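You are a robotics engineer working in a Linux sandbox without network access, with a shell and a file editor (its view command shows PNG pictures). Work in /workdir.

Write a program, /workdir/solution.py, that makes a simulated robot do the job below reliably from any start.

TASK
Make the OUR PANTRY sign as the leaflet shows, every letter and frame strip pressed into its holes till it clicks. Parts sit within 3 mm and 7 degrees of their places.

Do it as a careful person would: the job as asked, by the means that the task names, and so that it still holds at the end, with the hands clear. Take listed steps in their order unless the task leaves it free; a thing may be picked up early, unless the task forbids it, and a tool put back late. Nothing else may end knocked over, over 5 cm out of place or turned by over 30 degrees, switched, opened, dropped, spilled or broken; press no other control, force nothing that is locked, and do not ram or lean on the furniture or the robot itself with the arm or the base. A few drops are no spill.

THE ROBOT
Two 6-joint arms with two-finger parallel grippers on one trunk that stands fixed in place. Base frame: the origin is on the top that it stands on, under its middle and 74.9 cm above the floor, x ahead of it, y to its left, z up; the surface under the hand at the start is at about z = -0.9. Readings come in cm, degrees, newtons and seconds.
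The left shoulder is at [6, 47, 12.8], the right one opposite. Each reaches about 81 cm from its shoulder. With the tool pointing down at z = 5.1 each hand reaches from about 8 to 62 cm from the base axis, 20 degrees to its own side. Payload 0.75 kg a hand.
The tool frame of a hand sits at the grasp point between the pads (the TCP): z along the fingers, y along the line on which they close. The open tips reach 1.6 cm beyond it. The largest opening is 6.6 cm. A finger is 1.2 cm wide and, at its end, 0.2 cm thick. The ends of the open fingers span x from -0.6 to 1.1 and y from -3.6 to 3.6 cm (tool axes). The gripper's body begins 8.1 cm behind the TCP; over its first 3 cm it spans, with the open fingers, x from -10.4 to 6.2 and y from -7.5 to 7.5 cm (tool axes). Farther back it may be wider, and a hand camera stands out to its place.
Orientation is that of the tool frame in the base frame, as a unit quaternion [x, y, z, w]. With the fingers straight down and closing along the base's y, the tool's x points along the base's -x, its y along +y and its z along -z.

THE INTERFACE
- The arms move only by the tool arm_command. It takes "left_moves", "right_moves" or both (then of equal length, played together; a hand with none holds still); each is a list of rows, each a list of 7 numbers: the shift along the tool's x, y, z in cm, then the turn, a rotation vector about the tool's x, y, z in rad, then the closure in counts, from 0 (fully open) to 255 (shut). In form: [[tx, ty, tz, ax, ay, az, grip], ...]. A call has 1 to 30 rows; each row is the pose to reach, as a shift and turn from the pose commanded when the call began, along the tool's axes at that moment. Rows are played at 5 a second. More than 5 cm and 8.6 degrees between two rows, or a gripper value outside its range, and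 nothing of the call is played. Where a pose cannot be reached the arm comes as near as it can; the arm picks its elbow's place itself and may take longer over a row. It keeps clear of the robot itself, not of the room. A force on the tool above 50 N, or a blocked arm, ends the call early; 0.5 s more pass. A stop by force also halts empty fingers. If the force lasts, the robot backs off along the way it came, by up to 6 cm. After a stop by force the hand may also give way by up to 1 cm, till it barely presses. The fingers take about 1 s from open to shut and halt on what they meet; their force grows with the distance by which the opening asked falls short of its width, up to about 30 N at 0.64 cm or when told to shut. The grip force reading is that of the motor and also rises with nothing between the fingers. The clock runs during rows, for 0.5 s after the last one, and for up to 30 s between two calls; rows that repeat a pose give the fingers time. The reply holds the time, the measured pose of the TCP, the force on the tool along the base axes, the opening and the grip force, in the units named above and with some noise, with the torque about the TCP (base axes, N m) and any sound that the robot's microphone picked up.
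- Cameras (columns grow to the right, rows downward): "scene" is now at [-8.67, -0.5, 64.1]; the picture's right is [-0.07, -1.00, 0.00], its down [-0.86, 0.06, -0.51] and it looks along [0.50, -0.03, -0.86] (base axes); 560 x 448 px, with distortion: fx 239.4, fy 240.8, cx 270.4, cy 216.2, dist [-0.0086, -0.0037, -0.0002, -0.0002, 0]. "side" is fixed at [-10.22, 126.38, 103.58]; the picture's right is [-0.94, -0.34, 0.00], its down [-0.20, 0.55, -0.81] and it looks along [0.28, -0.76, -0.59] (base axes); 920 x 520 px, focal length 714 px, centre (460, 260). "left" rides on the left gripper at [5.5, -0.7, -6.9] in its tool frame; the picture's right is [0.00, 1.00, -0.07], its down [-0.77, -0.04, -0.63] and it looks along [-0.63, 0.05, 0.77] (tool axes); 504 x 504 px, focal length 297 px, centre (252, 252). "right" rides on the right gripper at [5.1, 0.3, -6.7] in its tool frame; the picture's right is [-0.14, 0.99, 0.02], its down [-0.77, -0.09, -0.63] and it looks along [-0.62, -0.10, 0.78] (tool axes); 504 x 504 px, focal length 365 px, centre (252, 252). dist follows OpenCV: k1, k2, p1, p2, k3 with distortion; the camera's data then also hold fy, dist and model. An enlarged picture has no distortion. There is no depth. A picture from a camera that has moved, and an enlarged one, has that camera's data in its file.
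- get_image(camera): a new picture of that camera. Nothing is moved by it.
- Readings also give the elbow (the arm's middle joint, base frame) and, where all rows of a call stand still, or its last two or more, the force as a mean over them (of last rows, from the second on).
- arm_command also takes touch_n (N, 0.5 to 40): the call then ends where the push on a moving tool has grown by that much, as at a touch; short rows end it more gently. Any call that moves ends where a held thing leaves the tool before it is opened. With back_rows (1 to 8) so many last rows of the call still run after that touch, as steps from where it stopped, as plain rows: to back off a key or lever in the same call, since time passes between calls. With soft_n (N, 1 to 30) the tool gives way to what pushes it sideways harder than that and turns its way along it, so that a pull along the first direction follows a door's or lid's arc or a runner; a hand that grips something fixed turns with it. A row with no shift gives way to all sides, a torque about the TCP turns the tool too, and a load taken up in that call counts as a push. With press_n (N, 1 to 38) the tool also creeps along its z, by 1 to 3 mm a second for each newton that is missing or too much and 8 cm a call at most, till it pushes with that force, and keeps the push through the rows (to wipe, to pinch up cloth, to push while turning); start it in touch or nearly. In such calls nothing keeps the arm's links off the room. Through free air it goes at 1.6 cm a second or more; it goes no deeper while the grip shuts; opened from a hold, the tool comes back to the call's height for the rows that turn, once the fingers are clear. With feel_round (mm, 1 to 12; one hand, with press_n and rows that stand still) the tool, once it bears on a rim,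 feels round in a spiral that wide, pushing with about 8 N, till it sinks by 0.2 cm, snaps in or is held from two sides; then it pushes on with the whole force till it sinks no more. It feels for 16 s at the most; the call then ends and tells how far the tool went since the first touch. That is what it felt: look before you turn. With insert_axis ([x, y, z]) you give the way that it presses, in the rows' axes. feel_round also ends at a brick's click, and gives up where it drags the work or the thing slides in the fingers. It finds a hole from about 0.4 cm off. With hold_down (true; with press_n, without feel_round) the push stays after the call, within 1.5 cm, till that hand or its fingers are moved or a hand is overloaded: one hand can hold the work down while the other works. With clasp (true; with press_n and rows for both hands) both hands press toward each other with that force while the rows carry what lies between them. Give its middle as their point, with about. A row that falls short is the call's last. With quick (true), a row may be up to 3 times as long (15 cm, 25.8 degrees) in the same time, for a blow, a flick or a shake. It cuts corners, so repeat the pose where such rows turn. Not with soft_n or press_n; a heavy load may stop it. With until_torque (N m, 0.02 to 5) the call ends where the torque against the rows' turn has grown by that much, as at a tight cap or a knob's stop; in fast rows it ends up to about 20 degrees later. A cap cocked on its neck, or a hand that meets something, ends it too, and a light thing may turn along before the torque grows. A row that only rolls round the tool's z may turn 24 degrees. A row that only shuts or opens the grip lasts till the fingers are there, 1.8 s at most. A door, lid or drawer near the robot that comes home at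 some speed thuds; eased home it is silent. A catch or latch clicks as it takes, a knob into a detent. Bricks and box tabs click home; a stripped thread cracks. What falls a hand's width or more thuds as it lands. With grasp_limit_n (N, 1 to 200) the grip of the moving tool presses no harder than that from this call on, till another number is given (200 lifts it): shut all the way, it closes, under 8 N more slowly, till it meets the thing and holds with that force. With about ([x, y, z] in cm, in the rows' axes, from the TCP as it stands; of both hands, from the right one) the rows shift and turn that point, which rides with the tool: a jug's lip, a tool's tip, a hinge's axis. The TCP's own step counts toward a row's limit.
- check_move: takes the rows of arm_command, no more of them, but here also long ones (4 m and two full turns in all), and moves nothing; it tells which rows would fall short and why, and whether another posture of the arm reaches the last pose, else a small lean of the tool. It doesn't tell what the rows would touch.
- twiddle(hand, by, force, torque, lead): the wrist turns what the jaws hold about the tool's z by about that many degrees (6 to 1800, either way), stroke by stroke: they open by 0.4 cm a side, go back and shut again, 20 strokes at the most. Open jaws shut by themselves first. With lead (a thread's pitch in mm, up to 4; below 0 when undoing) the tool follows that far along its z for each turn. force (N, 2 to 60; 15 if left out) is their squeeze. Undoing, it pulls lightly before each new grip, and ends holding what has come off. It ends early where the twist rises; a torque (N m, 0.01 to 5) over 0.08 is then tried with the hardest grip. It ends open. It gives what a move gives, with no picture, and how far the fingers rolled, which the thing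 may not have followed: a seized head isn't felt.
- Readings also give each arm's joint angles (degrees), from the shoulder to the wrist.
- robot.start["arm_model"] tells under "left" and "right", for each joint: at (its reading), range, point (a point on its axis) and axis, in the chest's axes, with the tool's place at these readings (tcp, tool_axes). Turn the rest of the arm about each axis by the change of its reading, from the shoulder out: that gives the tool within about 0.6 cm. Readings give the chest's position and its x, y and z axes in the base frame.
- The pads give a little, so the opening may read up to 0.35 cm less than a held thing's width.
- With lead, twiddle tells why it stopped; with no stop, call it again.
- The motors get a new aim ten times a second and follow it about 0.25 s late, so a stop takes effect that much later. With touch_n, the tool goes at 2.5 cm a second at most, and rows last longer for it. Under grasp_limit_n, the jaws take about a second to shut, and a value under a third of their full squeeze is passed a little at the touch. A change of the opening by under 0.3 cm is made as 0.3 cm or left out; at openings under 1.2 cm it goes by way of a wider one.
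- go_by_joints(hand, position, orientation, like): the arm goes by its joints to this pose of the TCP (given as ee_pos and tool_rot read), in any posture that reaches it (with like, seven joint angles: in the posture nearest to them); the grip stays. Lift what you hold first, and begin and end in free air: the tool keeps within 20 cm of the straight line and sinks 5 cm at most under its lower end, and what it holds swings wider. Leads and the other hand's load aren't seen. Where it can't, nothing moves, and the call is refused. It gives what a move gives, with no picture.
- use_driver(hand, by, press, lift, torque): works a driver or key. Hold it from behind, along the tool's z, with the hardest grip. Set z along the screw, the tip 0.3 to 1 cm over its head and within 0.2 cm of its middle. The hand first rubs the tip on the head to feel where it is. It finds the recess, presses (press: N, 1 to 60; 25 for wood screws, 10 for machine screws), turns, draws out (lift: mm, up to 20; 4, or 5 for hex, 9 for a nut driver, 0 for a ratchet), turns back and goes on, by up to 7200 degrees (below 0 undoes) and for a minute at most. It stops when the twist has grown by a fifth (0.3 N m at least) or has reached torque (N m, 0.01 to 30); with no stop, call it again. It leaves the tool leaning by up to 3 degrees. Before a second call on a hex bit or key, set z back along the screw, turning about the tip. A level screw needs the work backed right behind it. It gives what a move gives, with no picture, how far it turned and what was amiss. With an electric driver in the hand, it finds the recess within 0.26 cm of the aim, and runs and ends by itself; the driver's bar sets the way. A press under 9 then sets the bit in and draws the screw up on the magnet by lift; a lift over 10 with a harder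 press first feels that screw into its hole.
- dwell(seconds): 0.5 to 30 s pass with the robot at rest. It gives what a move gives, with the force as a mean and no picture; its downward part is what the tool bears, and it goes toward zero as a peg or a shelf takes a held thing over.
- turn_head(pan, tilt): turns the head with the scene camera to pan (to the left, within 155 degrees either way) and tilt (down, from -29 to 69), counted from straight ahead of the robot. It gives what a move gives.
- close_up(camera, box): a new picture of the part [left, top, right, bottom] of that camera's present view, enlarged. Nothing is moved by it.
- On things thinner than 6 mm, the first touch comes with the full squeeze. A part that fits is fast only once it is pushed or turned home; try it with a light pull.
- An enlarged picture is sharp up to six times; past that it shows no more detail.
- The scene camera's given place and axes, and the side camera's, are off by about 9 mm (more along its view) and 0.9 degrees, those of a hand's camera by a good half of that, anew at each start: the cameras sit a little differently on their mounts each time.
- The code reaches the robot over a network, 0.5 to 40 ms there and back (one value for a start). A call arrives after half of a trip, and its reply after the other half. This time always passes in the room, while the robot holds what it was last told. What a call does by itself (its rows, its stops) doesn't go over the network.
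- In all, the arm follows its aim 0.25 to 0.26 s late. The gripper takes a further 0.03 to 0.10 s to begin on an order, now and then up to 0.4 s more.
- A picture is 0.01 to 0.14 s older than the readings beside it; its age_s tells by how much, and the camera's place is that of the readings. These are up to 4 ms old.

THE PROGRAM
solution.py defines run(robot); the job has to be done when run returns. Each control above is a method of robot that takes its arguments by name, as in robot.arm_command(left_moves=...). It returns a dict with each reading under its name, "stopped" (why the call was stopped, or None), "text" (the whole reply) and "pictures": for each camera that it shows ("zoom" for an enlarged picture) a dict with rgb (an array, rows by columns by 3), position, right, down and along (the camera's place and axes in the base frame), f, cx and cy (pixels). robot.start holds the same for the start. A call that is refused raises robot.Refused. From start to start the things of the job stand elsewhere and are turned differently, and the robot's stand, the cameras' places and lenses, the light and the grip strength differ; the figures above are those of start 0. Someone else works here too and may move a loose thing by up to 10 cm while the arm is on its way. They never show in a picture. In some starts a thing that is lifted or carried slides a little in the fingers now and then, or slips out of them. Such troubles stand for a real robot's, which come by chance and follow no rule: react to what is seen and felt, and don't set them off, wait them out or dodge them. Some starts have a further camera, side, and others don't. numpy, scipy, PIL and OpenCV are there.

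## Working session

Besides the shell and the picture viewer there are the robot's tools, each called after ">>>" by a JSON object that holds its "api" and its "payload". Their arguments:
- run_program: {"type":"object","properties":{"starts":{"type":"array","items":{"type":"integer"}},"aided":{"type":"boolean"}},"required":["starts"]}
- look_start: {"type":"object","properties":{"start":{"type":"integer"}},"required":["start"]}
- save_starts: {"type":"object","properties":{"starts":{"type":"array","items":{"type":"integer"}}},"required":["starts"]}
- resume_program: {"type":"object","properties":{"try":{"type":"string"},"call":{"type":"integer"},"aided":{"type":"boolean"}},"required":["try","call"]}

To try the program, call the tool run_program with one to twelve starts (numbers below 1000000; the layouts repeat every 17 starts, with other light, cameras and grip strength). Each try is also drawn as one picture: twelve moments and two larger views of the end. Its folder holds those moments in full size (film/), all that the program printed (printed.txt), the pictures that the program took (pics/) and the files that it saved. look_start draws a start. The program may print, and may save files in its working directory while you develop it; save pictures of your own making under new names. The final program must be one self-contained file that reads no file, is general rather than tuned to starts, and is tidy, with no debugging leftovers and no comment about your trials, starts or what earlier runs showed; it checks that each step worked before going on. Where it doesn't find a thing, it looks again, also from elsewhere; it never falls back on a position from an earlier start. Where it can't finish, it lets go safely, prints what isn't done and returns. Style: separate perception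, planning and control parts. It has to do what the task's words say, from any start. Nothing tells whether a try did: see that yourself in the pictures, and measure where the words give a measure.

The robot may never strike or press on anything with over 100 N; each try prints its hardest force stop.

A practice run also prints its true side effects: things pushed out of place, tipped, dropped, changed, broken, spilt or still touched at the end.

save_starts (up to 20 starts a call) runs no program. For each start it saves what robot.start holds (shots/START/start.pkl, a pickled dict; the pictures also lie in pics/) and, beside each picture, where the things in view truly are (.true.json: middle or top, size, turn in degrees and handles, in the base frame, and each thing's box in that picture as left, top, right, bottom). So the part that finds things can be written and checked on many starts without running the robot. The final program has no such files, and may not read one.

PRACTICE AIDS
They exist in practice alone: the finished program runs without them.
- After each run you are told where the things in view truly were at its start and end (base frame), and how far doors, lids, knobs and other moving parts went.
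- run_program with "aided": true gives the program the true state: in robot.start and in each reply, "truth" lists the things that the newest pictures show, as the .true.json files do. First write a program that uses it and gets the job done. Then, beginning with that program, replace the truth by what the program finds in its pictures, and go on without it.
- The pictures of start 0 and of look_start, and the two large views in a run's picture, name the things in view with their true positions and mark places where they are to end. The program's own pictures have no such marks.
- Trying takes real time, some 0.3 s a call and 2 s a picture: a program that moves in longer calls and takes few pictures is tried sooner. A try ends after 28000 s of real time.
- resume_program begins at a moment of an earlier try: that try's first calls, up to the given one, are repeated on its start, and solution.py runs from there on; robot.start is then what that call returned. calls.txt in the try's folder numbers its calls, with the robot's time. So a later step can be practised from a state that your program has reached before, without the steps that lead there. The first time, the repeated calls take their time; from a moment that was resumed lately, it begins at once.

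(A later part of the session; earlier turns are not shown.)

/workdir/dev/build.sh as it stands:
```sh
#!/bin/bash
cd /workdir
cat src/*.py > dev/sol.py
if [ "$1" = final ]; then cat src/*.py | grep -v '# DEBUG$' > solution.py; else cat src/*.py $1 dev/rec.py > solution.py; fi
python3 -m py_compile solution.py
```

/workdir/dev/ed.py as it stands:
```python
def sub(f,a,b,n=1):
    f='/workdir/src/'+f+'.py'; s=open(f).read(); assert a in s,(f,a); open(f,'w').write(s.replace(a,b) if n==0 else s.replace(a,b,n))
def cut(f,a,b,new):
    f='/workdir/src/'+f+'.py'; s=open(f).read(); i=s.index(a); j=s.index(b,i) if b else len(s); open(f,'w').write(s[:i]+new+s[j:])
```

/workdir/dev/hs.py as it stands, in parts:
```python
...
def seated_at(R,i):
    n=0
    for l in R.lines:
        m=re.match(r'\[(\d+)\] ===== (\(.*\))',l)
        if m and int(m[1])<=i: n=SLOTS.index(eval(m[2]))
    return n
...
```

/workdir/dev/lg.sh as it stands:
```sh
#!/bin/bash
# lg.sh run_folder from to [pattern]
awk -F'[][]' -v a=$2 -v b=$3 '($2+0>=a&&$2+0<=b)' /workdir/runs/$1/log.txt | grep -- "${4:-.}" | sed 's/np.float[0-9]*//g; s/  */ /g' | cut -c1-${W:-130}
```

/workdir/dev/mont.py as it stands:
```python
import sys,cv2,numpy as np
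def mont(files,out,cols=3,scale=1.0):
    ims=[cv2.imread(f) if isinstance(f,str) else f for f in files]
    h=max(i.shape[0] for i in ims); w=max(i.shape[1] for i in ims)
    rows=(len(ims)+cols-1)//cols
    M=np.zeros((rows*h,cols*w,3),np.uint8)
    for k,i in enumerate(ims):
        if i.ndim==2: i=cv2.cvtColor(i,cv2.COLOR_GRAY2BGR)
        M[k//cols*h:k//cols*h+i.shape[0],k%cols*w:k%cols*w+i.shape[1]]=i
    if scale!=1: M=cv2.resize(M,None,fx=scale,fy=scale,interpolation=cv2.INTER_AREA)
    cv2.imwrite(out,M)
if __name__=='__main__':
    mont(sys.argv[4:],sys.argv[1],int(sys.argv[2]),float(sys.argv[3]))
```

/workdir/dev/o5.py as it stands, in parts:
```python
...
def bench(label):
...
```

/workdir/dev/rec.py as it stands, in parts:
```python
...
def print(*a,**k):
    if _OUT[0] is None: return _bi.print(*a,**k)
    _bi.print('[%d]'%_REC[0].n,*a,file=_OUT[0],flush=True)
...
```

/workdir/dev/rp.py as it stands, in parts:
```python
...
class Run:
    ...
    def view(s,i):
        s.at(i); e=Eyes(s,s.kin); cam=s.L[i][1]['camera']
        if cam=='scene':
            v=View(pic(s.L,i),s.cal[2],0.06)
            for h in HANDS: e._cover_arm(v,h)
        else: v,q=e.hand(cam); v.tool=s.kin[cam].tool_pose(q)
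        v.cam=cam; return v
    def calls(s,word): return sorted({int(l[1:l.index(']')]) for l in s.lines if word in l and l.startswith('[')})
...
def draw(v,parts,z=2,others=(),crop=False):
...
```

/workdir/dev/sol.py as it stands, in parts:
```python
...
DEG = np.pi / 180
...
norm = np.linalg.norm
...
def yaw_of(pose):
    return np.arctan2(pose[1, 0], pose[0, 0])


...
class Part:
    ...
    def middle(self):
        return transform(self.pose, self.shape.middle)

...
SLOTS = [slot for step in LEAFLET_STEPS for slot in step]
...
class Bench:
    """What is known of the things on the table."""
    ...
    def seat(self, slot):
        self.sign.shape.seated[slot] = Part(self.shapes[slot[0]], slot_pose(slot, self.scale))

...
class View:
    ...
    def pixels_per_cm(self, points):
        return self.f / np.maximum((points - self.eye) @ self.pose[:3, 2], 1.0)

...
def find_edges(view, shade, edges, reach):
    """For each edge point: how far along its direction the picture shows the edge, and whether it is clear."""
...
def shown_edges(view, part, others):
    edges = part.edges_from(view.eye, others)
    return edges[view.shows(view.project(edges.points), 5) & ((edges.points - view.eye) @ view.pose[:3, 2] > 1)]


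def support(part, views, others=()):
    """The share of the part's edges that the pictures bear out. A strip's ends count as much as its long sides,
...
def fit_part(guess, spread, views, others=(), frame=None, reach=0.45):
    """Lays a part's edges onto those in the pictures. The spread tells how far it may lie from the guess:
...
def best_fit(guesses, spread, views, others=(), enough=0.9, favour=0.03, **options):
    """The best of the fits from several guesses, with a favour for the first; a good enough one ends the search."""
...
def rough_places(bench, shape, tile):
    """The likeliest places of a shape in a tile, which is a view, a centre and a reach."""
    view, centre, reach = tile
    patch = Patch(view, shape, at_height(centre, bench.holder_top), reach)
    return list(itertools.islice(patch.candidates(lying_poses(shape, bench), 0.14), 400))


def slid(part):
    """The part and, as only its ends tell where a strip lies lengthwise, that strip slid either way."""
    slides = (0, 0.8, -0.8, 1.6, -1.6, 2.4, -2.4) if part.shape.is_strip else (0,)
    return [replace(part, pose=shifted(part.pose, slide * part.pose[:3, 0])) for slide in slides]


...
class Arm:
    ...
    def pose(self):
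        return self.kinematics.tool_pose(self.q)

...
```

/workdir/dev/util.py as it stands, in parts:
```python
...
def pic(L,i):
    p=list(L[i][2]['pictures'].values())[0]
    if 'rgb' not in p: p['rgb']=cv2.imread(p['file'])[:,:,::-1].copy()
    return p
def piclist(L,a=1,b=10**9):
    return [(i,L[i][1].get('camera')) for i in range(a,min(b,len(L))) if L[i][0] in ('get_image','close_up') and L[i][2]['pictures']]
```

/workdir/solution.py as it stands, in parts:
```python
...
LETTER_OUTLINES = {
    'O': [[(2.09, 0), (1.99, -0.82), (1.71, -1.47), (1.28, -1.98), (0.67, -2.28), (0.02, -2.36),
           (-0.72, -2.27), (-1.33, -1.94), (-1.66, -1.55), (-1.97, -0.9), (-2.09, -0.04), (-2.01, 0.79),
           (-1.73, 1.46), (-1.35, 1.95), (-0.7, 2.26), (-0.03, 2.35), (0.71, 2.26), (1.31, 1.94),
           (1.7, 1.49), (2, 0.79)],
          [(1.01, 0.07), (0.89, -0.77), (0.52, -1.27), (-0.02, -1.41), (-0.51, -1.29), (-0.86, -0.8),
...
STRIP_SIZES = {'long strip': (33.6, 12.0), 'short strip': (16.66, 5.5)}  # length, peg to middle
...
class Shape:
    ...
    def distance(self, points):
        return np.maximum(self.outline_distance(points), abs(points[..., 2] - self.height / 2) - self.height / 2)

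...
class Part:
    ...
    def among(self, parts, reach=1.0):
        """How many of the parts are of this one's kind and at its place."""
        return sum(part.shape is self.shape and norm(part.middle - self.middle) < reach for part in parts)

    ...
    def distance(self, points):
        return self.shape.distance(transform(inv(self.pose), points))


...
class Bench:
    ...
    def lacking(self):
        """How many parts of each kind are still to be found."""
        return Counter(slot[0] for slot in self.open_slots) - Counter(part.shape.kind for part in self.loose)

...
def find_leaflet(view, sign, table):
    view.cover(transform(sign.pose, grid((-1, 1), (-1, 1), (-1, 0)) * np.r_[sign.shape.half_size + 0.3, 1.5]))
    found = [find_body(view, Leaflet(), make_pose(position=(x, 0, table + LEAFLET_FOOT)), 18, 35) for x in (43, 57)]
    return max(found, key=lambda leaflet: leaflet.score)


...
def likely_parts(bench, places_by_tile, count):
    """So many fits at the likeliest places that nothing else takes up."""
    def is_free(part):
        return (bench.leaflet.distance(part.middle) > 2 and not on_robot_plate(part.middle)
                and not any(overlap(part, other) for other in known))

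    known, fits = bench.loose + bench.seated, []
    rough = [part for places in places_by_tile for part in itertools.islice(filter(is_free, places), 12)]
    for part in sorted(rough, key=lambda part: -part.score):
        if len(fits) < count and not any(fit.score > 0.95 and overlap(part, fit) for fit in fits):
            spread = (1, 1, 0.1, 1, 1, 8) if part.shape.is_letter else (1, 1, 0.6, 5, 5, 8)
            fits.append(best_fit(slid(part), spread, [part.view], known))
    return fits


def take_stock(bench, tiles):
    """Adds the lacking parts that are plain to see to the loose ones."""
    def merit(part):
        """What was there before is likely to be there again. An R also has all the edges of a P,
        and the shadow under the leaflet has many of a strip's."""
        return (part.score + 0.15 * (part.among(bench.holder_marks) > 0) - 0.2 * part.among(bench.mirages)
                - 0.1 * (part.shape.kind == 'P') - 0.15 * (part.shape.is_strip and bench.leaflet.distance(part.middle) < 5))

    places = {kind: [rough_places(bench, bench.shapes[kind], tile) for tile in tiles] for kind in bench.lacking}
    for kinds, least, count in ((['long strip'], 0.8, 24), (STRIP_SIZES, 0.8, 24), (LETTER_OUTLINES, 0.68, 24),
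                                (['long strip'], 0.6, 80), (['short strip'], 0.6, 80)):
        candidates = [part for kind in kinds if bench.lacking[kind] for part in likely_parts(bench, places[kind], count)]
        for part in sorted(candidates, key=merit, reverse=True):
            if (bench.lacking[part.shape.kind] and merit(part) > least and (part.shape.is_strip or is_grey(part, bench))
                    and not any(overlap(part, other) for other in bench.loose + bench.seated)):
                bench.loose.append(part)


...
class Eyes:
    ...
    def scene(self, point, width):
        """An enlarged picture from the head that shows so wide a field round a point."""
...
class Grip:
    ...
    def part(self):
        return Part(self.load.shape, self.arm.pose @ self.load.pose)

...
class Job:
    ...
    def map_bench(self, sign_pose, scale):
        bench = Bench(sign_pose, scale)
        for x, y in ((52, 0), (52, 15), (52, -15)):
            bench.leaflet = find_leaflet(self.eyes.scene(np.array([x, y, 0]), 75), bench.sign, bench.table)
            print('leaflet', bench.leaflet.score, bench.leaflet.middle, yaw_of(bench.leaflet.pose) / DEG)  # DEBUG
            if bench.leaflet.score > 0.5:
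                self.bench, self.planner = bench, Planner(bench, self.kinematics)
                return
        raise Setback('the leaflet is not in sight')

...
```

View /workdir/dev/a.jpg

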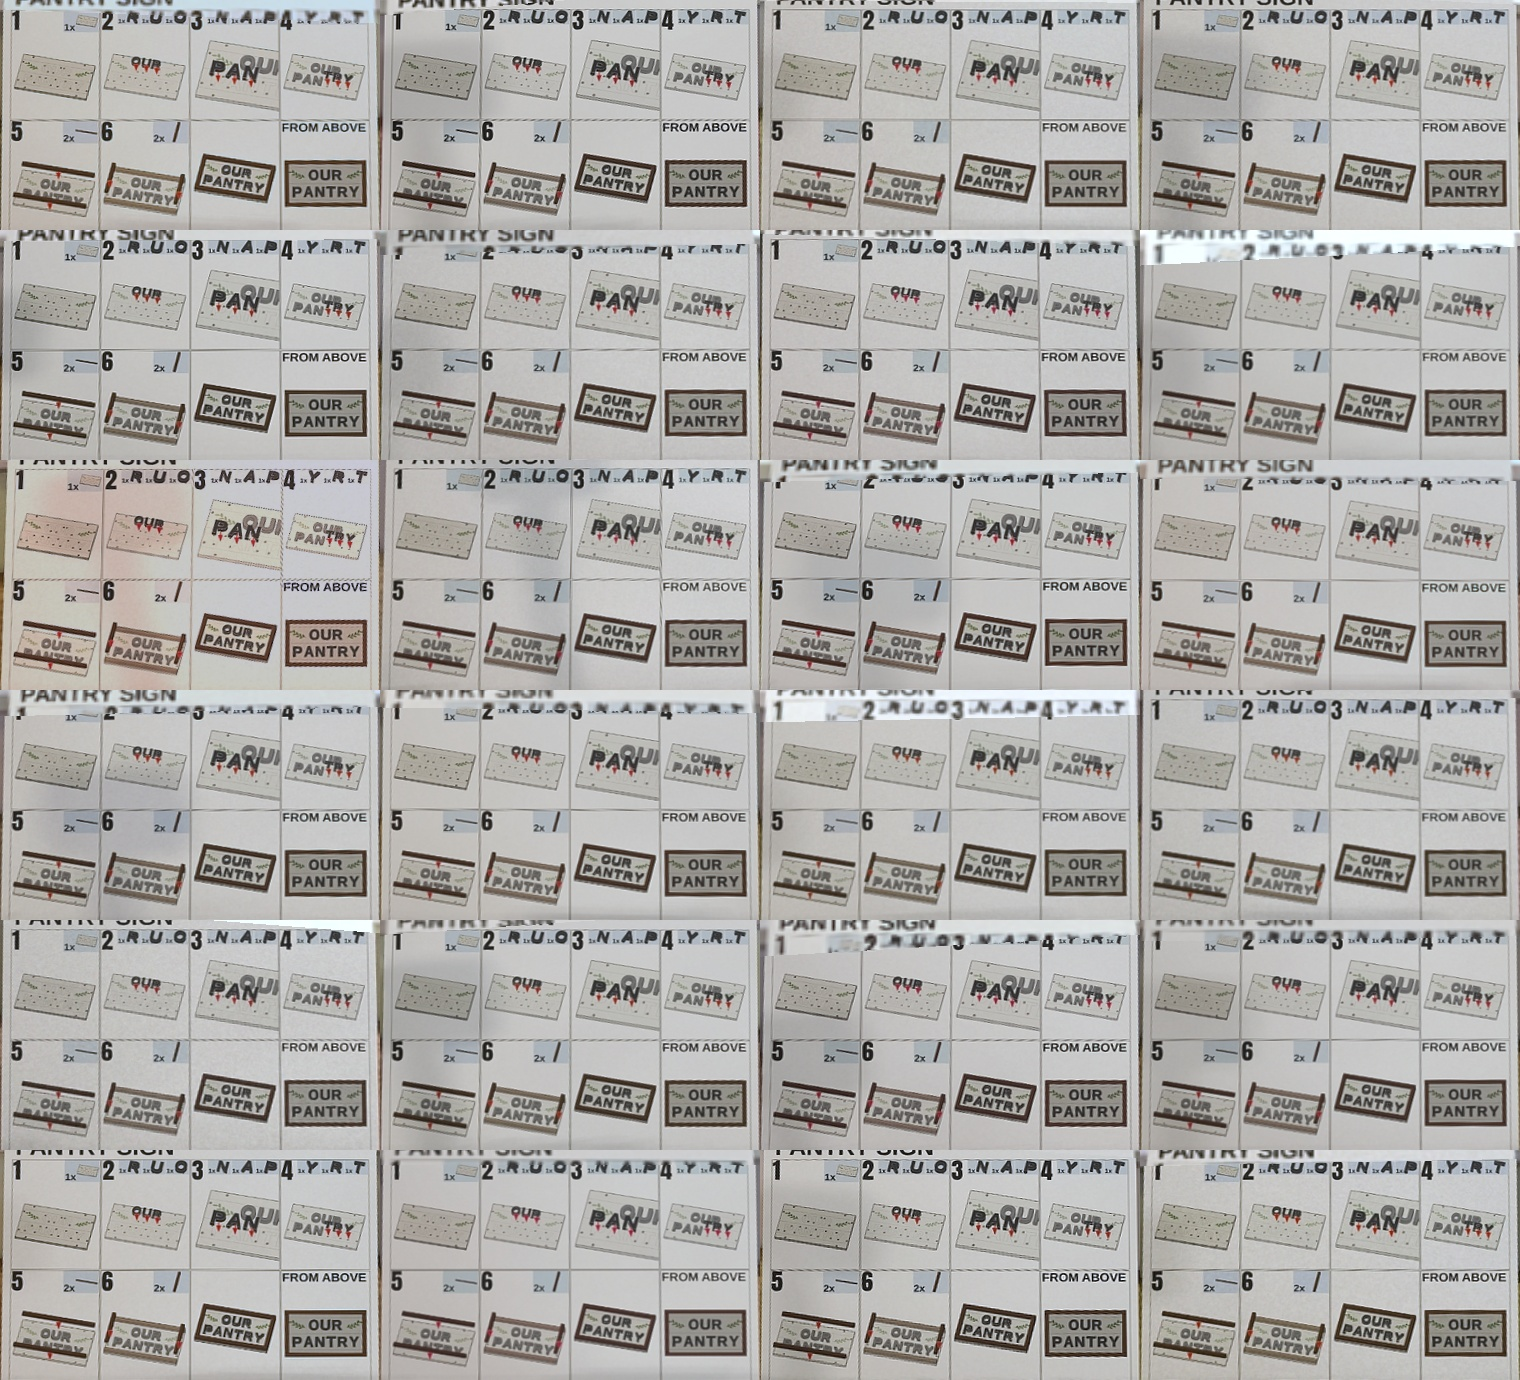

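```bash
cd /workdir/dev; for n in 102 103 105 108 109 100; do grep '\] check' ../runs/020_start$n/log.txt | awk '{printf "%s %.2f ", substr($3,1,1), $NF} END {print ""}'; done; cat > q7.py <<'E'
from hs import *
ims=[]
for n in sys.argv[1:]:
    R=Run(n); i=R.calls('] check')[-1]; v=R.view(i); b=R.bench
    for s in SLOTS: b.seat(s)
    b.sign.pose=fit_part(b.sign,(1,1,.01,.01,.01,3),[v],reach=.7).pose; S=b.seated
    for p in S[9:]:
        e=shown_edges(v,p,S); x,y,_=(e.lighter@p.pose[:3,:3]).T; o,c=find_edges(v,p.shape.shade,e,.2); h=c&(abs(o)<.04+.5/v.pixels_per_cm(e.points)+.03); k=np.where(abs(x)>.6,x>0,2+(y>0))
        print(n,p.shape.kind[0],round(support(p,[v],S),2),np.bincount(k,minlength=4),np.bincount(k,h,minlength=4))
    ims.append(draw(v,S[9:],2,S,crop=700))
cv2.imwrite('a.jpg',np.hstack(ims))
E
python3 q7.py 20_105 20_108
```

```text
U 0.95 R 0.80 O 0.91 A 0.88 N 0.81 P 0.72 R 0.82 T 0.95 Y 0.96 l 0.77 l 0.80 s 0.51 s 1.00 
U 0.93 R 0.84 O 0.89 A 0.86 N 0.81 P 0.89 R 0.84 T 0.94 Y 0.92 l 0.96 l 0.75 s 0.55 s 0.76 
U 0.98 R 0.78 O 0.92 A 0.91 N 0.83 P 0.80 R 0.84 T 0.96 Y 0.94 l 0.73 l 0.75 s 0.50 s 0.98 
U 0.98 R 0.84 O 0.97 A 0.97 N 0.90 P 0.89 R 0.83 T 0.96 Y 0.99 l 0.52 l 0.92 s 0.74 s 0.93 
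U 0.96 R 0.85 O 0.93 A 0.89 N 0.85 P 0.88 R 0.86 T 0.98 Y 0.95 l 0.97 l 0.87 s 0.50 s 1.00 
U 0.98 R 0.86 O 0.95 A 0.88 N 0.84 P 0.91 R 0.86 T 0.99 Y 0.94 l 0.98 l 1.00 s 1.00 s 0.98 
20_105 l 0.73 [ 7  7 39 50] [ 0.  7. 39. 37.]
20_105 l 0.75 [ 7  7 50 39] [ 0.  7. 39. 39.]
20_105 s 0.5 [ 0  0 44 44] [ 0.  0. 44.  0.]
20_105 s 0.99 [ 0  0 44 43] [ 0.  0. 44. 42.]
20_108 l 0.52 [ 6  6 40 44] [ 5.  1. 40.  3.]
20_108 l 0.92 [12 13 44 39] [ 9. 12. 44. 39.]
20_108 s 0.74 [ 0  0 40 44] [ 0.  0. 40. 21.]
20_108 s 0.93 [ 0  0 44 41] [ 0.  0. 38. 41.]
```

View /workdir/dev/a.jpg

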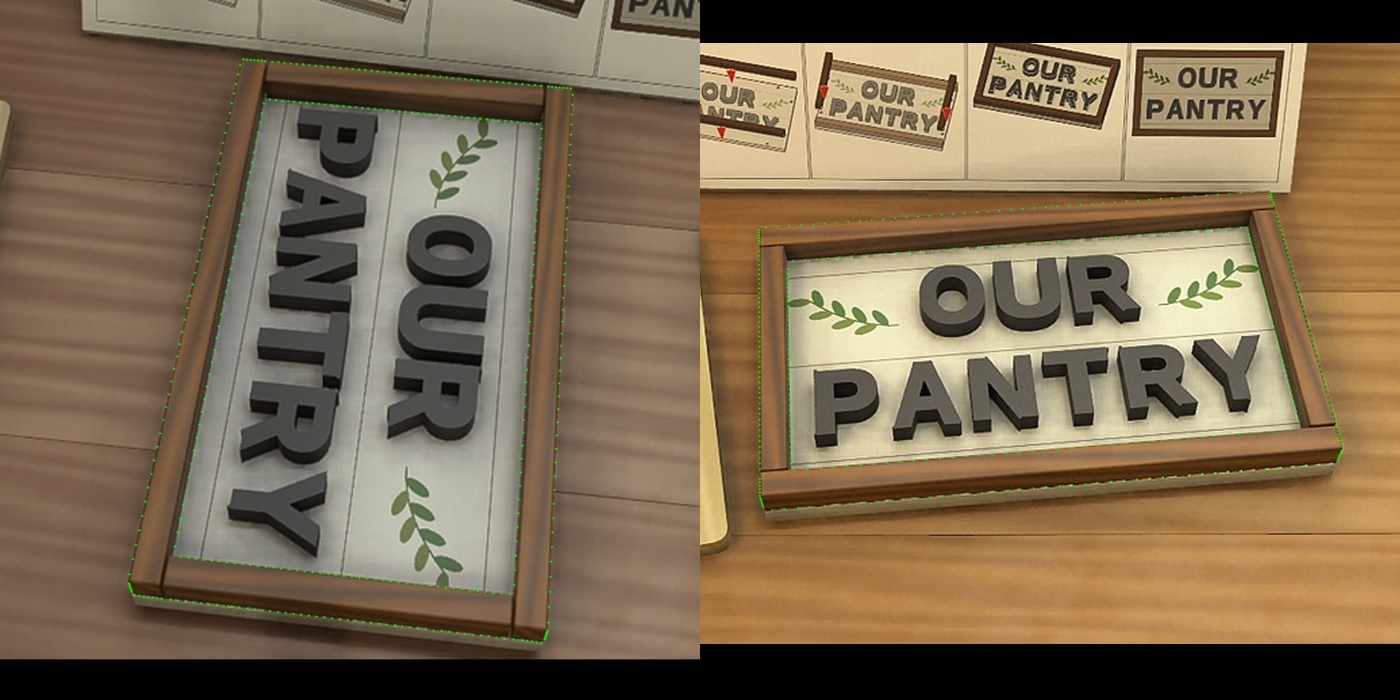

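```bash
cd /workdir; cat > dev/marg.py <<'E'
import glob,re,collections,sys,numpy as np
S=collections.defaultdict(list)
for d in sorted(sum([glob.glob('/workdir/runs/%03d_*'%int(a)) for a in sys.argv[1:]],[])):
    kind='';n=d.split('/')[-1].replace('start','')
    for l in open(d+'/log.txt'):
        w=l.split()
        if len(w)<3: continue
        if w[1]=='=====': kind=l.split("'")[1]; kind='letter' if len(kind)==1 else kind
        at=n+w[0]
        if w[1]=='seated': S['seated '+kind].append((float(w[5]),at))
        if w[1]=='hover': S['hover '+kind].append((float(w[2]),at))
        if w[1]=='load': S['load '+kind].append((float(w[2]),at))
        if w[1]=='sides' and 'strip' in l: S['sides '+kind].append((float(w[4]),at))
        if w[1]=='leaflet': S['leaflet'].append((float(w[2]),at))
        if w[1]=='sign':
            m=re.findall(r'([\d.]+) \[',l)
            if len(m)==1: S['find sign'].append((float(m[0]),at))
            else: S['sign scene'].append((float(m[0]),at)); S['sign hand'].append((float(m[1]),at))
for k,v in sorted(S.items()): v.sort(); print(k,len(v),'median %.2f'%v[len(v)//2][0],' '.join('%.2f@%s'%x for x in v[:4]))
E
python3 dev/marg.py 18 20
```

```text
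find sign 57 median 0.99 0.82@020_102[473] 0.83@018_63[606] 0.84@020_105[592] 0.87@020_108[581]
hover letter 244 median 0.87 0.49@018_67[406] 0.55@020_101[374] 0.65@018_57[338] 0.65@020_108[316]
hover long strip 46 median 1.00 0.67@020_108[425] 0.90@020_103[385] 0.90@020_107[338] 0.92@020_105[430]
hover short strip 46 median 1.00 0.60@020_110[360] 0.63@020_100[409] 0.63@020_111[381] 0.78@018_64[350]
leaflet 48 median 1.00 0.53@020_100[7] 0.61@018_57[7] 0.61@020_105[7] 0.62@020_107[7]
load letter 233 median 0.80 0.51@018_65[277] 0.57@020_103[298] 0.60@020_104[322] 0.61@018_52[327]
load long strip 47 median 0.95 0.72@020_100[306] 0.80@018_65[464] 0.80@018_67[491] 0.82@020_100[321]
load short strip 51 median 0.94 0.71@020_106[417] 0.74@018_52[483] 0.76@020_100[439] 0.76@020_108[491]
seated letter 51 median 0.86 0.68@018_67[123] 0.72@020_105[246] 0.75@018_54[199] 0.75@018_65[361]
seated long strip 10 median 1.00 0.75@020_106[380] 0.77@020_108[403] 0.81@018_65[487] 0.95@020_108[453]
seated short strip 12 median 1.00 0.53@018_61[610] 0.58@020_105[551] 0.73@018_61[547] 0.94@018_63[566]
sides long strip 47 median 1.00 0.50@020_108[364] 0.83@018_63[441] 0.85@020_108[423] 0.90@018_61[420]
sides short strip 47 median 1.00 0.92@018_60[403] 0.94@018_59[333] 0.95@020_110[358] 0.96@018_67[534]
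sign hand 304 median 0.92 0.68@018_62[412] 0.76@018_52[394] 0.77@020_109[327] 0.78@018_54[415]
sign scene 304 median 0.94 0.84@018_63[587] 0.84@020_103[273] 0.85@020_102[417] 0.86@018_67[545]
```

```bash
cd /workdir/dev; for r in 020_start100 018_start57 020_start105 020_start107; do W=150 ./lg.sh $r 0 70 'leaflet\|CAL'; done; W=190 ./lg.sh 020_start108 355 430 'sides\|stock\|Setb\|hover\|route'; cat t5.py | head -20
```

```text
[7] leaflet 0.5333333333333333 [56.42 9.32 -0.01] -2.447999013154135
[47] CAL [32.38 7.43 0.35] -5.4544499331712215 35.98066092184539 0.4300256717369245 [9, 9]
[48] leaflet 1.0 [56.12 6.47 -0.35] -2.302069345353175
[7] leaflet 0.6111111111111112 [48.95 0.51 0.16] -0.8165393149752724
[47] CAL [37.01 -2.99 0.59] -83.91949837557266 31.851962774412584 0.34016968894352423 [9, 9]
[48] leaflet 1.0 [49.93 1.17 0.05] -0.7774392128187914
[7] leaflet 0.6111111111111112 [49.78 -2.81 0.14] -8.715971097437532
[47] CAL [31.47 -0.55 0.77] 173.394955642539 32.189404912590454 0.5103733730913954 [9, 9]
[48] leaflet 1.0 [50.18 -3.85 0.22] -8.65158060085556
[7] leaflet 0.6222222222222222 [54.16 3.03 0.01] -1.2395144832761205
[46] CAL [30.2 -0.38 0.88] 90.01873101766941 35.527222399764156 0.30910210728575216 [9, 9]
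[47] leaflet 1.0 [52.47 1.4 0.2 ] -1.8994538505803282
[359] sides long strip 0.97 [ 34.11 -39.04 1.5 ] [ 0. -0. 1.] 2 [ 33.87 -38.79 1.92]
[364] sides long strip 0.5 [ 23.96 -32.27 2.22] [-0.22 0.06 0.97] 2 [ 24. -32.28 2.07]
[364] route insert right 3.4 1.516804802035019 [ 0.26 0. -0.97]
[367] hover 1.0 [0.03 0.02 0.01 0.01 0.02 0.07] False
[418] stock l[ 28.7 -27.1]0.82 s[ 35. -35.1]1.00 s[ 33.2 -42.9]1.00
[423] sides long strip 0.85 [ 28.71 -27.09 1.44] [-0.05 -0.13 0.99] 2 [ 28.71 -27.09 1.43]
[423] route insert right 1.4 1.516804802035019 [ 0. 0. -1.]
[425] hover 0.67 [ 0.01 0.02 0.01 0. -0.03 0.05] False
import sys; sys.path.insert(0,'dev')
from util import *
from mont import mont
L=load(sys.argv[1],False)
calls=[]
for a in sys.argv[4:]:
    if '-' in a: calls+=[i for i,c in piclist(L,*map(int,a.split('-')))]
    else: calls.append(int(a))
print([(i,L[i][1].get('camera')) for i in calls])
mont([pic(L,int(i))['rgb'][:,:,::-1] for i in calls],'dev/a.jpg',int(sys.argv[2]),float(sys.argv[3]))
```

```bash
cd /workdir/dev; cat > q8.py <<'E'
from rp import *
ims=[]
for a in sys.argv[1:]:
    n,i=a.split(':'); R=Run(n); im=np.uint8(pic(R.L,int(i))['rgb'])[:,:,::-1]
    ims.append(cv2.resize(im,(480,440),interpolation=cv2.INTER_AREA))
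while len(ims)%3: ims.append(ims[0]*0)
cv2.imwrite('a.jpg',np.vstack([np.hstack(ims[k:k+3]) for k in range(0,len(ims),3)]))
E
python3 q8.py 20_100:7 20_110:360 20_111:381 20_105:551 20_108:425 20_101:374
```

```text
(no output)
```

View /workdir/dev/a.jpg

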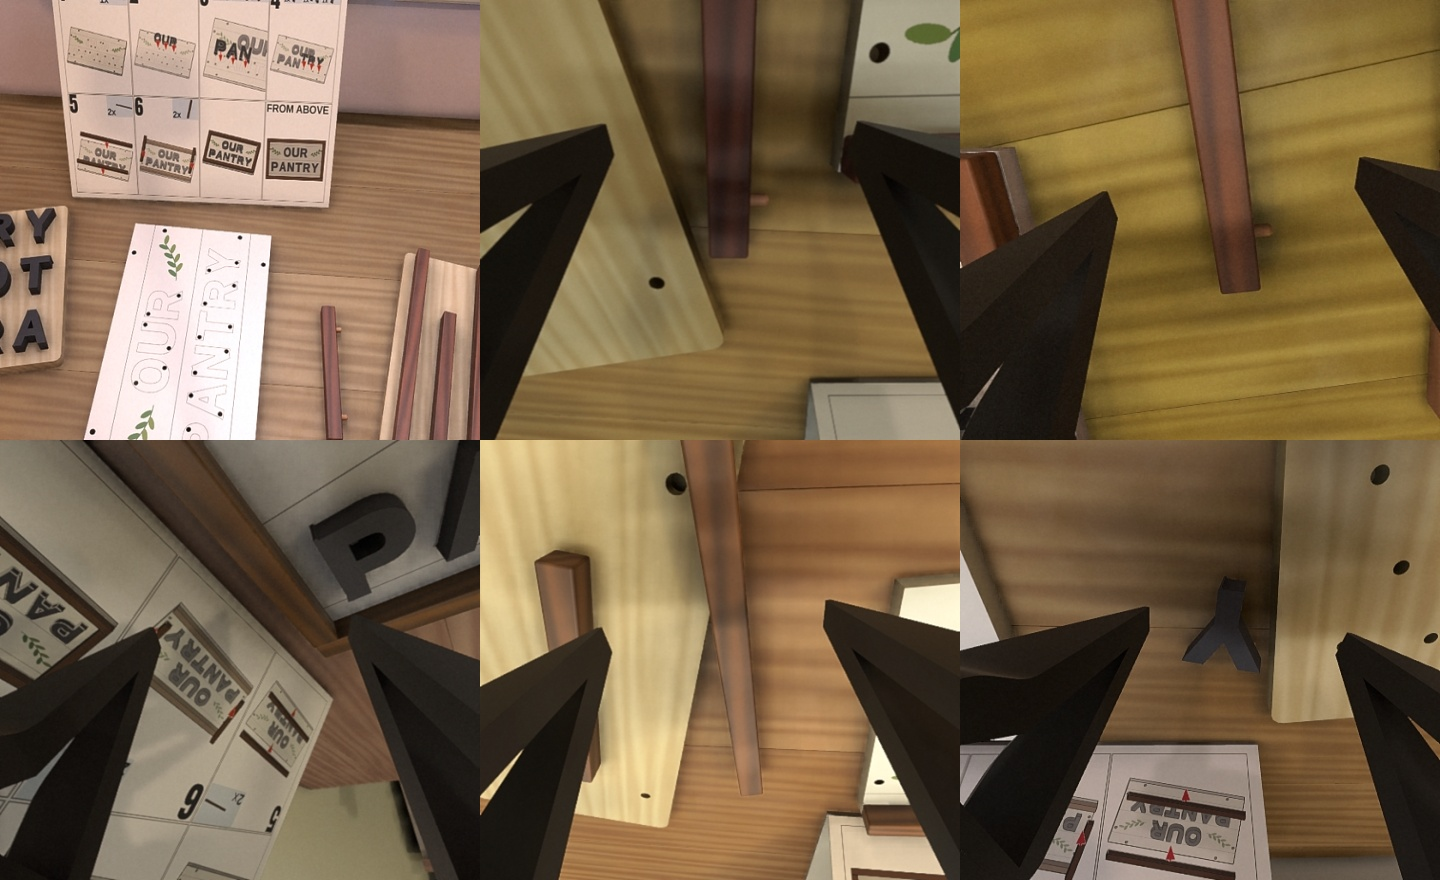

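```bash
cd /workdir/dev; W=260 ./lg.sh 020_start108 0 260 'stock' | sed 's/.* s\[\(.*s\[\)/\1/'; cat > q9.py <<'E'
from hs import *
def survey(R,i):
    b=Bench(R.cal[0],R.cal[1]); b.leaflet=R.bench.leaflet
    for s in SLOTS[:seated_at(R,i)]: b.seat(s)
    js=[j for j,c in piclist(R.L,1,i+1) if c=='scene'][-3:]; middle,left,right=[R.view(j) for j in js]
    b.sign.pose=fit_part(b.sign,(1,1,.01,.01,.01,3),[middle],reach=.7).pose
    return b,[(view,(x,y),13) for x in (19,43) for view,y in ((left,44),(left,20),(middle,0),(right,-20),(right,-44))]
if __name__=='__main__':
    R=Run('20_108'); ims=[]
    for i in (246,418):
        b,tiles=survey(R,i); pl=rough_places(b,b.shapes['long strip'],tiles[3])
        for k,p in enumerate(pl):
            d=norm(p.middle[:2]-(28.7,-27.1))
            if d<3: f=best_fit(slid(p),(1,1,.6,5,5,8),[p.view],b.seated); print(i,k,p.middle,round(yaw_of(p.pose)/DEG),round(p.score,2),'->',f.middle,round(f.score,2))
        print([(*np.int32(p.middle[:2].round()).tolist(),round(yaw_of(p.pose)/DEG),round(float(p.score),2)) for p in pl[:40:2]])
        ims.append(draw(tiles[3][0],[],1))
    cv2.imwrite('a.jpg',cv2.resize(np.hstack(ims),None,fx=.7,fy=.7,interpolation=cv2.INTER_AREA))
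E
python3 q9.py
```

```text
 34.9 -35.1]1.00 s[ 33.2 -42.9]1.00 l[ 33.9 -38.8]1.00
 34.9 -35.1]1.00 s[ 33.2 -42.9]1.00 l[ 33.9 -38.8]0.99
246 0 [ 27.2 -26.    1.5] 2 0.24 -> [ 28.21 -26.06   1.01] 0.49
246 1 [ 27.2 -26.2   1.5] 3 0.24 -> [ 27.31 -26.18   1.7 ] 0.43
246 2 [ 28.4 -26.    1.5] 2 0.22 -> [ 26.47 -26.16   1.15] 0.44
246 5 [ 27.  -26.2   1.5] 5 0.21 -> [ 27.29 -26.18   1.71] 0.42
246 8 [ 28.6 -26.2   1.5] 6 0.2 -> [ 27.4  -26.4    1.45] 0.49
246 12 [ 28.8 -27.2   1.5] 5 0.19 -> [ 28.74 -27.12   1.37] 0.82
246 14 [ 30.8 -25.8   1.5] 5 0.18 -> [ 28.44 -25.6    1.26] 0.37
246 16 [ 28.8 -26.    1.5] 10 0.18 -> [ 28.97 -25.8    1.15] 0.36
246 31 [ 28.6 -25.2   1.5] 95 0.15 -> [ 28.24 -24.67   1.31] 0.24
246 34 [ 27.  -28.2   1.5] 175 0.15 -> [ 27.23 -28.04   1.46] 0.15
246 35 [ 27.4 -25.2   1.5] 91 0.15 -> [ 27.48 -24.32   1.69] 0.29
246 37 [ 28.6 -28.2   1.5] 175 0.14 -> [ 27.32 -28.01   1.53] 0.19
246 42 [ 28.4 -28.2   1.5] 173 0.14 -> [ 26.25 -27.83   1.46] 0.32
[(27, -26, 2, 0.24), (28, -26, 2, 0.22), (25, -26, 2, 0.21), (24, -26, 2, 0.2), (29, -26, 6, 0.2), (32, -26, 2, 0.2), (29, -27, 5, 0.19), (31, -26, 5, 0.18), (29, -26, 10, 0.18), (25, -33, 168, 0.18), (28, -33, 163, 0.17), (24, -26, 3, 0.17), (27, -18, 92, 0.16), (21, -26, 3, 0.16), (22, -33, 168, 0.16), (18, -26, 2, 0.15), (28, -21, 95, 0.15), (27, -28, 175, 0.15), (27, -33, 167, 0.14), (27, -10, 95, 0.14)]
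418 0 [ 27.  -25.8   1.5] 2 0.24 -> [ 26.88 -25.61   1.56] 0.4
418 1 [ 27.2 -26.2   1.5] 3 0.24 -> [ 27.35 -26.26   1.59] 0.39
418 2 [ 28.4 -26.    1.5] 2 0.22 -> [ 27.83 -26.15   0.73] 0.43
418 9 [ 28.8 -27.2   1.5] 5 0.2 -> [ 28.71 -27.09   1.43] 0.82
418 10 [ 28.6 -26.2   1.5] 6 0.2 -> [ 27.42 -26.58   1.42] 0.43
418 14 [ 29.4 -25.8   1.5] 5 0.18 -> [ 27.39 -25.97   1.16] 0.43
418 15 [ 28.8 -26.2   1.5] 8 0.18 -> [ 28.31 -26.52   0.99] 0.43
418 16 [ 30.6 -25.8   1.5] 5 0.18 -> [ 27.57 -26.2    1.13] 0.33
418 20 [ 28.8 -26.    1.5] 10 0.18 -> [ 28.72 -26.2    1.4 ] 0.4
418 27 [ 29.4 -26.    1.5] 3 0.16 -> [ 27.12 -26.22   1.11] 0.35
418 36 [ 27.2 -28.    1.5] 175 0.15 -> [ 24.44 -27.76   1.3 ] 0.21
418 38 [ 30.8 -27.4   1.5] 74 0.15 -> [ 30.96 -27.44   1.28] 0.35
418 39 [ 28.4 -28.2   1.5] 173 0.14 -> [ 26.25 -27.86   1.45] 0.29
418 42 [ 28.6 -28.2   1.5] 175 0.14 -> [ 27.35 -28.07   1.39] 0.17
[(27, -26, 2, 0.24), (28, -26, 2, 0.22), (26, -26, 5, 0.21), (23, -26, 5, 0.2), (32, -26, 2, 0.2), (29, -26, 6, 0.2), (21, -26, 5, 0.19), (29, -26, 5, 0.18), (31, -26, 5, 0.18), (24, -33, 170, 0.18), (29, -26, 10, 0.18), (28, -33, 163, 0.17), (27, -19, 95, 0.17), (24, -33, 168, 0.16), (22, -32, 168, 0.16), (32, -26, 2, 0.16), (23, -33, 168, 0.15), (27, -33, 167, 0.15), (27, -28, 175, 0.15), (31, -27, 74, 0.15)]
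```

View /workdir/dev/a.jpg

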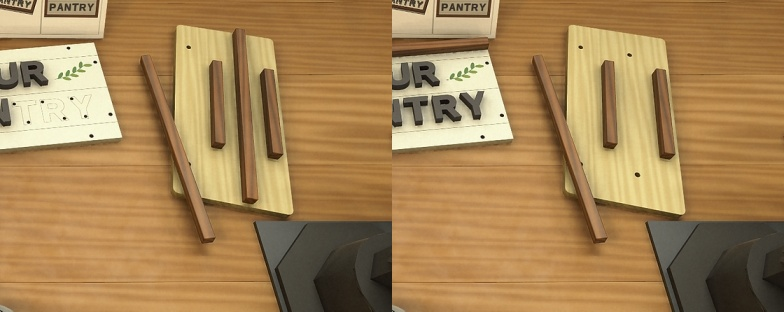

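```bash
cd /workdir/dev; grep -h ' sides [A-Z] ' ../runs/01[89]_*/log.txt ../runs/020_*/log.txt | awk '{print $4}' | sort -n | head -12 | tr '\n' ' '; echo; grep -h ' hover ' ../runs/019_*/log.txt | awk '{print $3}' | sort -n | head -14 | tr '\n' ' '; echo; grep -n "count" ../src/31_parts.py | sed -n 1,20p; grep -n "confirm\|score < 0.5\|score > 0.5\|< 0.3:" ../src/60_job.py
```

```text
0.68 0.69 0.7 0.71 0.71 0.73 0.74 0.75 0.77 0.79 0.8 0.8 
0.0 0.0 0.14 0.24 0.24 0.28 0.49 0.49 0.5 0.54 0.55 0.57 0.57 0.59 
29:    """The share of the part's edges that the pictures bear out. A strip's ends count as much as its long sides,
30:    and a long side that cannot be seen counts against it."""
38:    counts = np.maximum(np.bincount(np.int32(sides), minlength=4), np.array([0, 0, 10, 10]) * part.shape.is_strip)
39:    weights = np.minimum(counts, 12 if part.shape.is_strip else 1000)
40:    return (weights / np.maximum(counts, 1))[np.int32(sides)] @ hits / max(weights.sum(), 20)
191:def likely_parts(bench, places_by_tile, count):
200:        if len(fits) < count and not any(fit.score > 0.95 and overlap(part, fit) for fit in fits):
215:    for kinds, least, count in ((['long strip'], 0.8, 24), (STRIP_SIZES, 0.8, 24), (LETTER_OUTLINES, 0.68, 24),
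217:        candidates = [part for kind in kinds if bench.lacking[kind] for part in likely_parts(bench, places[kind], count)]
225:    """A guess at a fallen letter: the plainest patch of the letters' colour that no part accounts for; or None."""
260:    Pegs under a part that lies face up cannot be seen, and count as fairly sure."""
151:            if bench.leaflet.score > 0.5:
222:        return self.confirm(part, seen)
224:    def confirm(self, part, seen):
226:        if seen.score < 0.5:
251:            if support(part, [view], seated) < 0.3:
314:            elif not self.confirm(part, seen):
426:        sign.pose, seen = true.pose, seen if seen.score > 0.5 else true
465:        if seen.score < 0.5 or norm(seen.middle - part.middle) > 0.6:
```

```bash
cd /workdir/dev; cat > f1.py <<'E'
from ed import *
sub('31_parts','itertools.islice(filter(is_free, places), 12)]','itertools.islice(filter(is_free, places), count // 2)]')
cut('31_parts','''        return (part.score + 0.15 * (part.among''','''        for part in sorted(candidates''','''        near_leaflet = part.shape.is_strip and bench.leaflet.distance(part.middle) < 5
        return (part.score + 0.15 * (part.among(bench.holder_marks) > 0) - 0.2 * part.among(bench.mirages)
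                - 0.1 * (part.shape.kind == 'P') - 0.15 * near_leaflet)

    places = {kind: [rough_places(bench, bench.shapes[kind], tile) for tile in tiles] for kind in bench.lacking}
    for kinds, least, count in ((['long strip'], 0.8, 24), (STRIP_SIZES, 0.8, 24), (LETTER_OUTLINES, 0.68, 24),
                                (['long strip'], 0.6, 200), (['short strip'], 0.6, 200)):
        fits = [fit for kind in kinds if bench.lacking[kind] for fit in likely_parts(bench, places[kind], count)]
''')
sub('31_parts','for part in sorted(candidates, key=merit','for part in sorted(fits, key=merit')
cut('60_job','''        bench = Bench(sign_pose, scale)
''','''                self.bench, self.planner = bench''','''        bench, found = Bench(sign_pose, scale), []
        for y, enough in ((0, 0.5), (15, 0.5), (-15, 0.35)):
            found.append(find_leaflet(self.eyes.scene(np.array([52, y, 0]), 75), bench.sign, bench.table))
            bench.leaflet = max(found, key=lambda each: each.score)
            print('leaflet', bench.leaflet.score, bench.leaflet.middle, yaw_of(bench.leaflet.pose) / DEG)  # DEBUG
            if bench.leaflet.score > enough:
''')
sub('60_job','''        return self.confirm(part, seen)

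    def confirm(self, part, seen):''','''        return self.confirm(part, seen, 0.58)

    def confirm(self, part, seen, least):''')
sub('60_job','''        if seen.score < 0.5:
            self.bench.mirages''','''        if seen.score < least:
            self.bench.mirages''')
sub('60_job','elif not self.confirm(part, seen):','elif not self.confirm(part, seen, 0.4):')
sub('60_job','seated) < 0.3:','seated) < 0.2:')
sub('60_job','if seen.score < 0.5 or norm(','if seen.score < 0.35 or norm(')
E
python3 f1.py; cd ..; dev/build.sh final; awk 'length>120 {print NR": "$0}' solution.py
```

```text
1144:         aside = part.pose[:3, 0] if part.shape.is_strip else 0.7 * unit(np.cross(part.pose[:3, 2], view.eye - points[0]))
1197:     return max(fits, key=lambda fit: fit.score + 0.4 * min(peg_evidence(fit, views), 0.6) - bench.intrusion(fit, others))
1319:         clear = np.all([distance_to_segment(places, peg, peg - 5 * above) > 0.9 + 0.3 * depths for peg in shape.pegs], 0)
1422:             pose = make_pose(rot_z(turn) @ rot_x(roll), (27, 0, self.bench.table + 7.5)) @ make_pose(position=-shape.middle)
1438:         for spot in sorted(spots[free], key=lambda spot: max(norm(spot - k.shoulder) for k in self.kinematics.values())):
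1459:                 pose = make_pose(rot_z(turn * DEG) @ turn_onto(upward, UP), spot - UP * min(part.shape.corners @ upward))
1460:                 total = cost + self.hold_cost(hold, Part(part.shape, pose), others) + SET_DOWN_COST * (3 - 2 * upward[2])
2071:         """Finds the sign and the loose parts: from the head, and what is needed next and still lacking from the hands."""
2083:                 take_stock(bench, [(view, (x, y), 12) for view in self.look_from(np.array([x, y, bench.table]), [UP], 30)])
```

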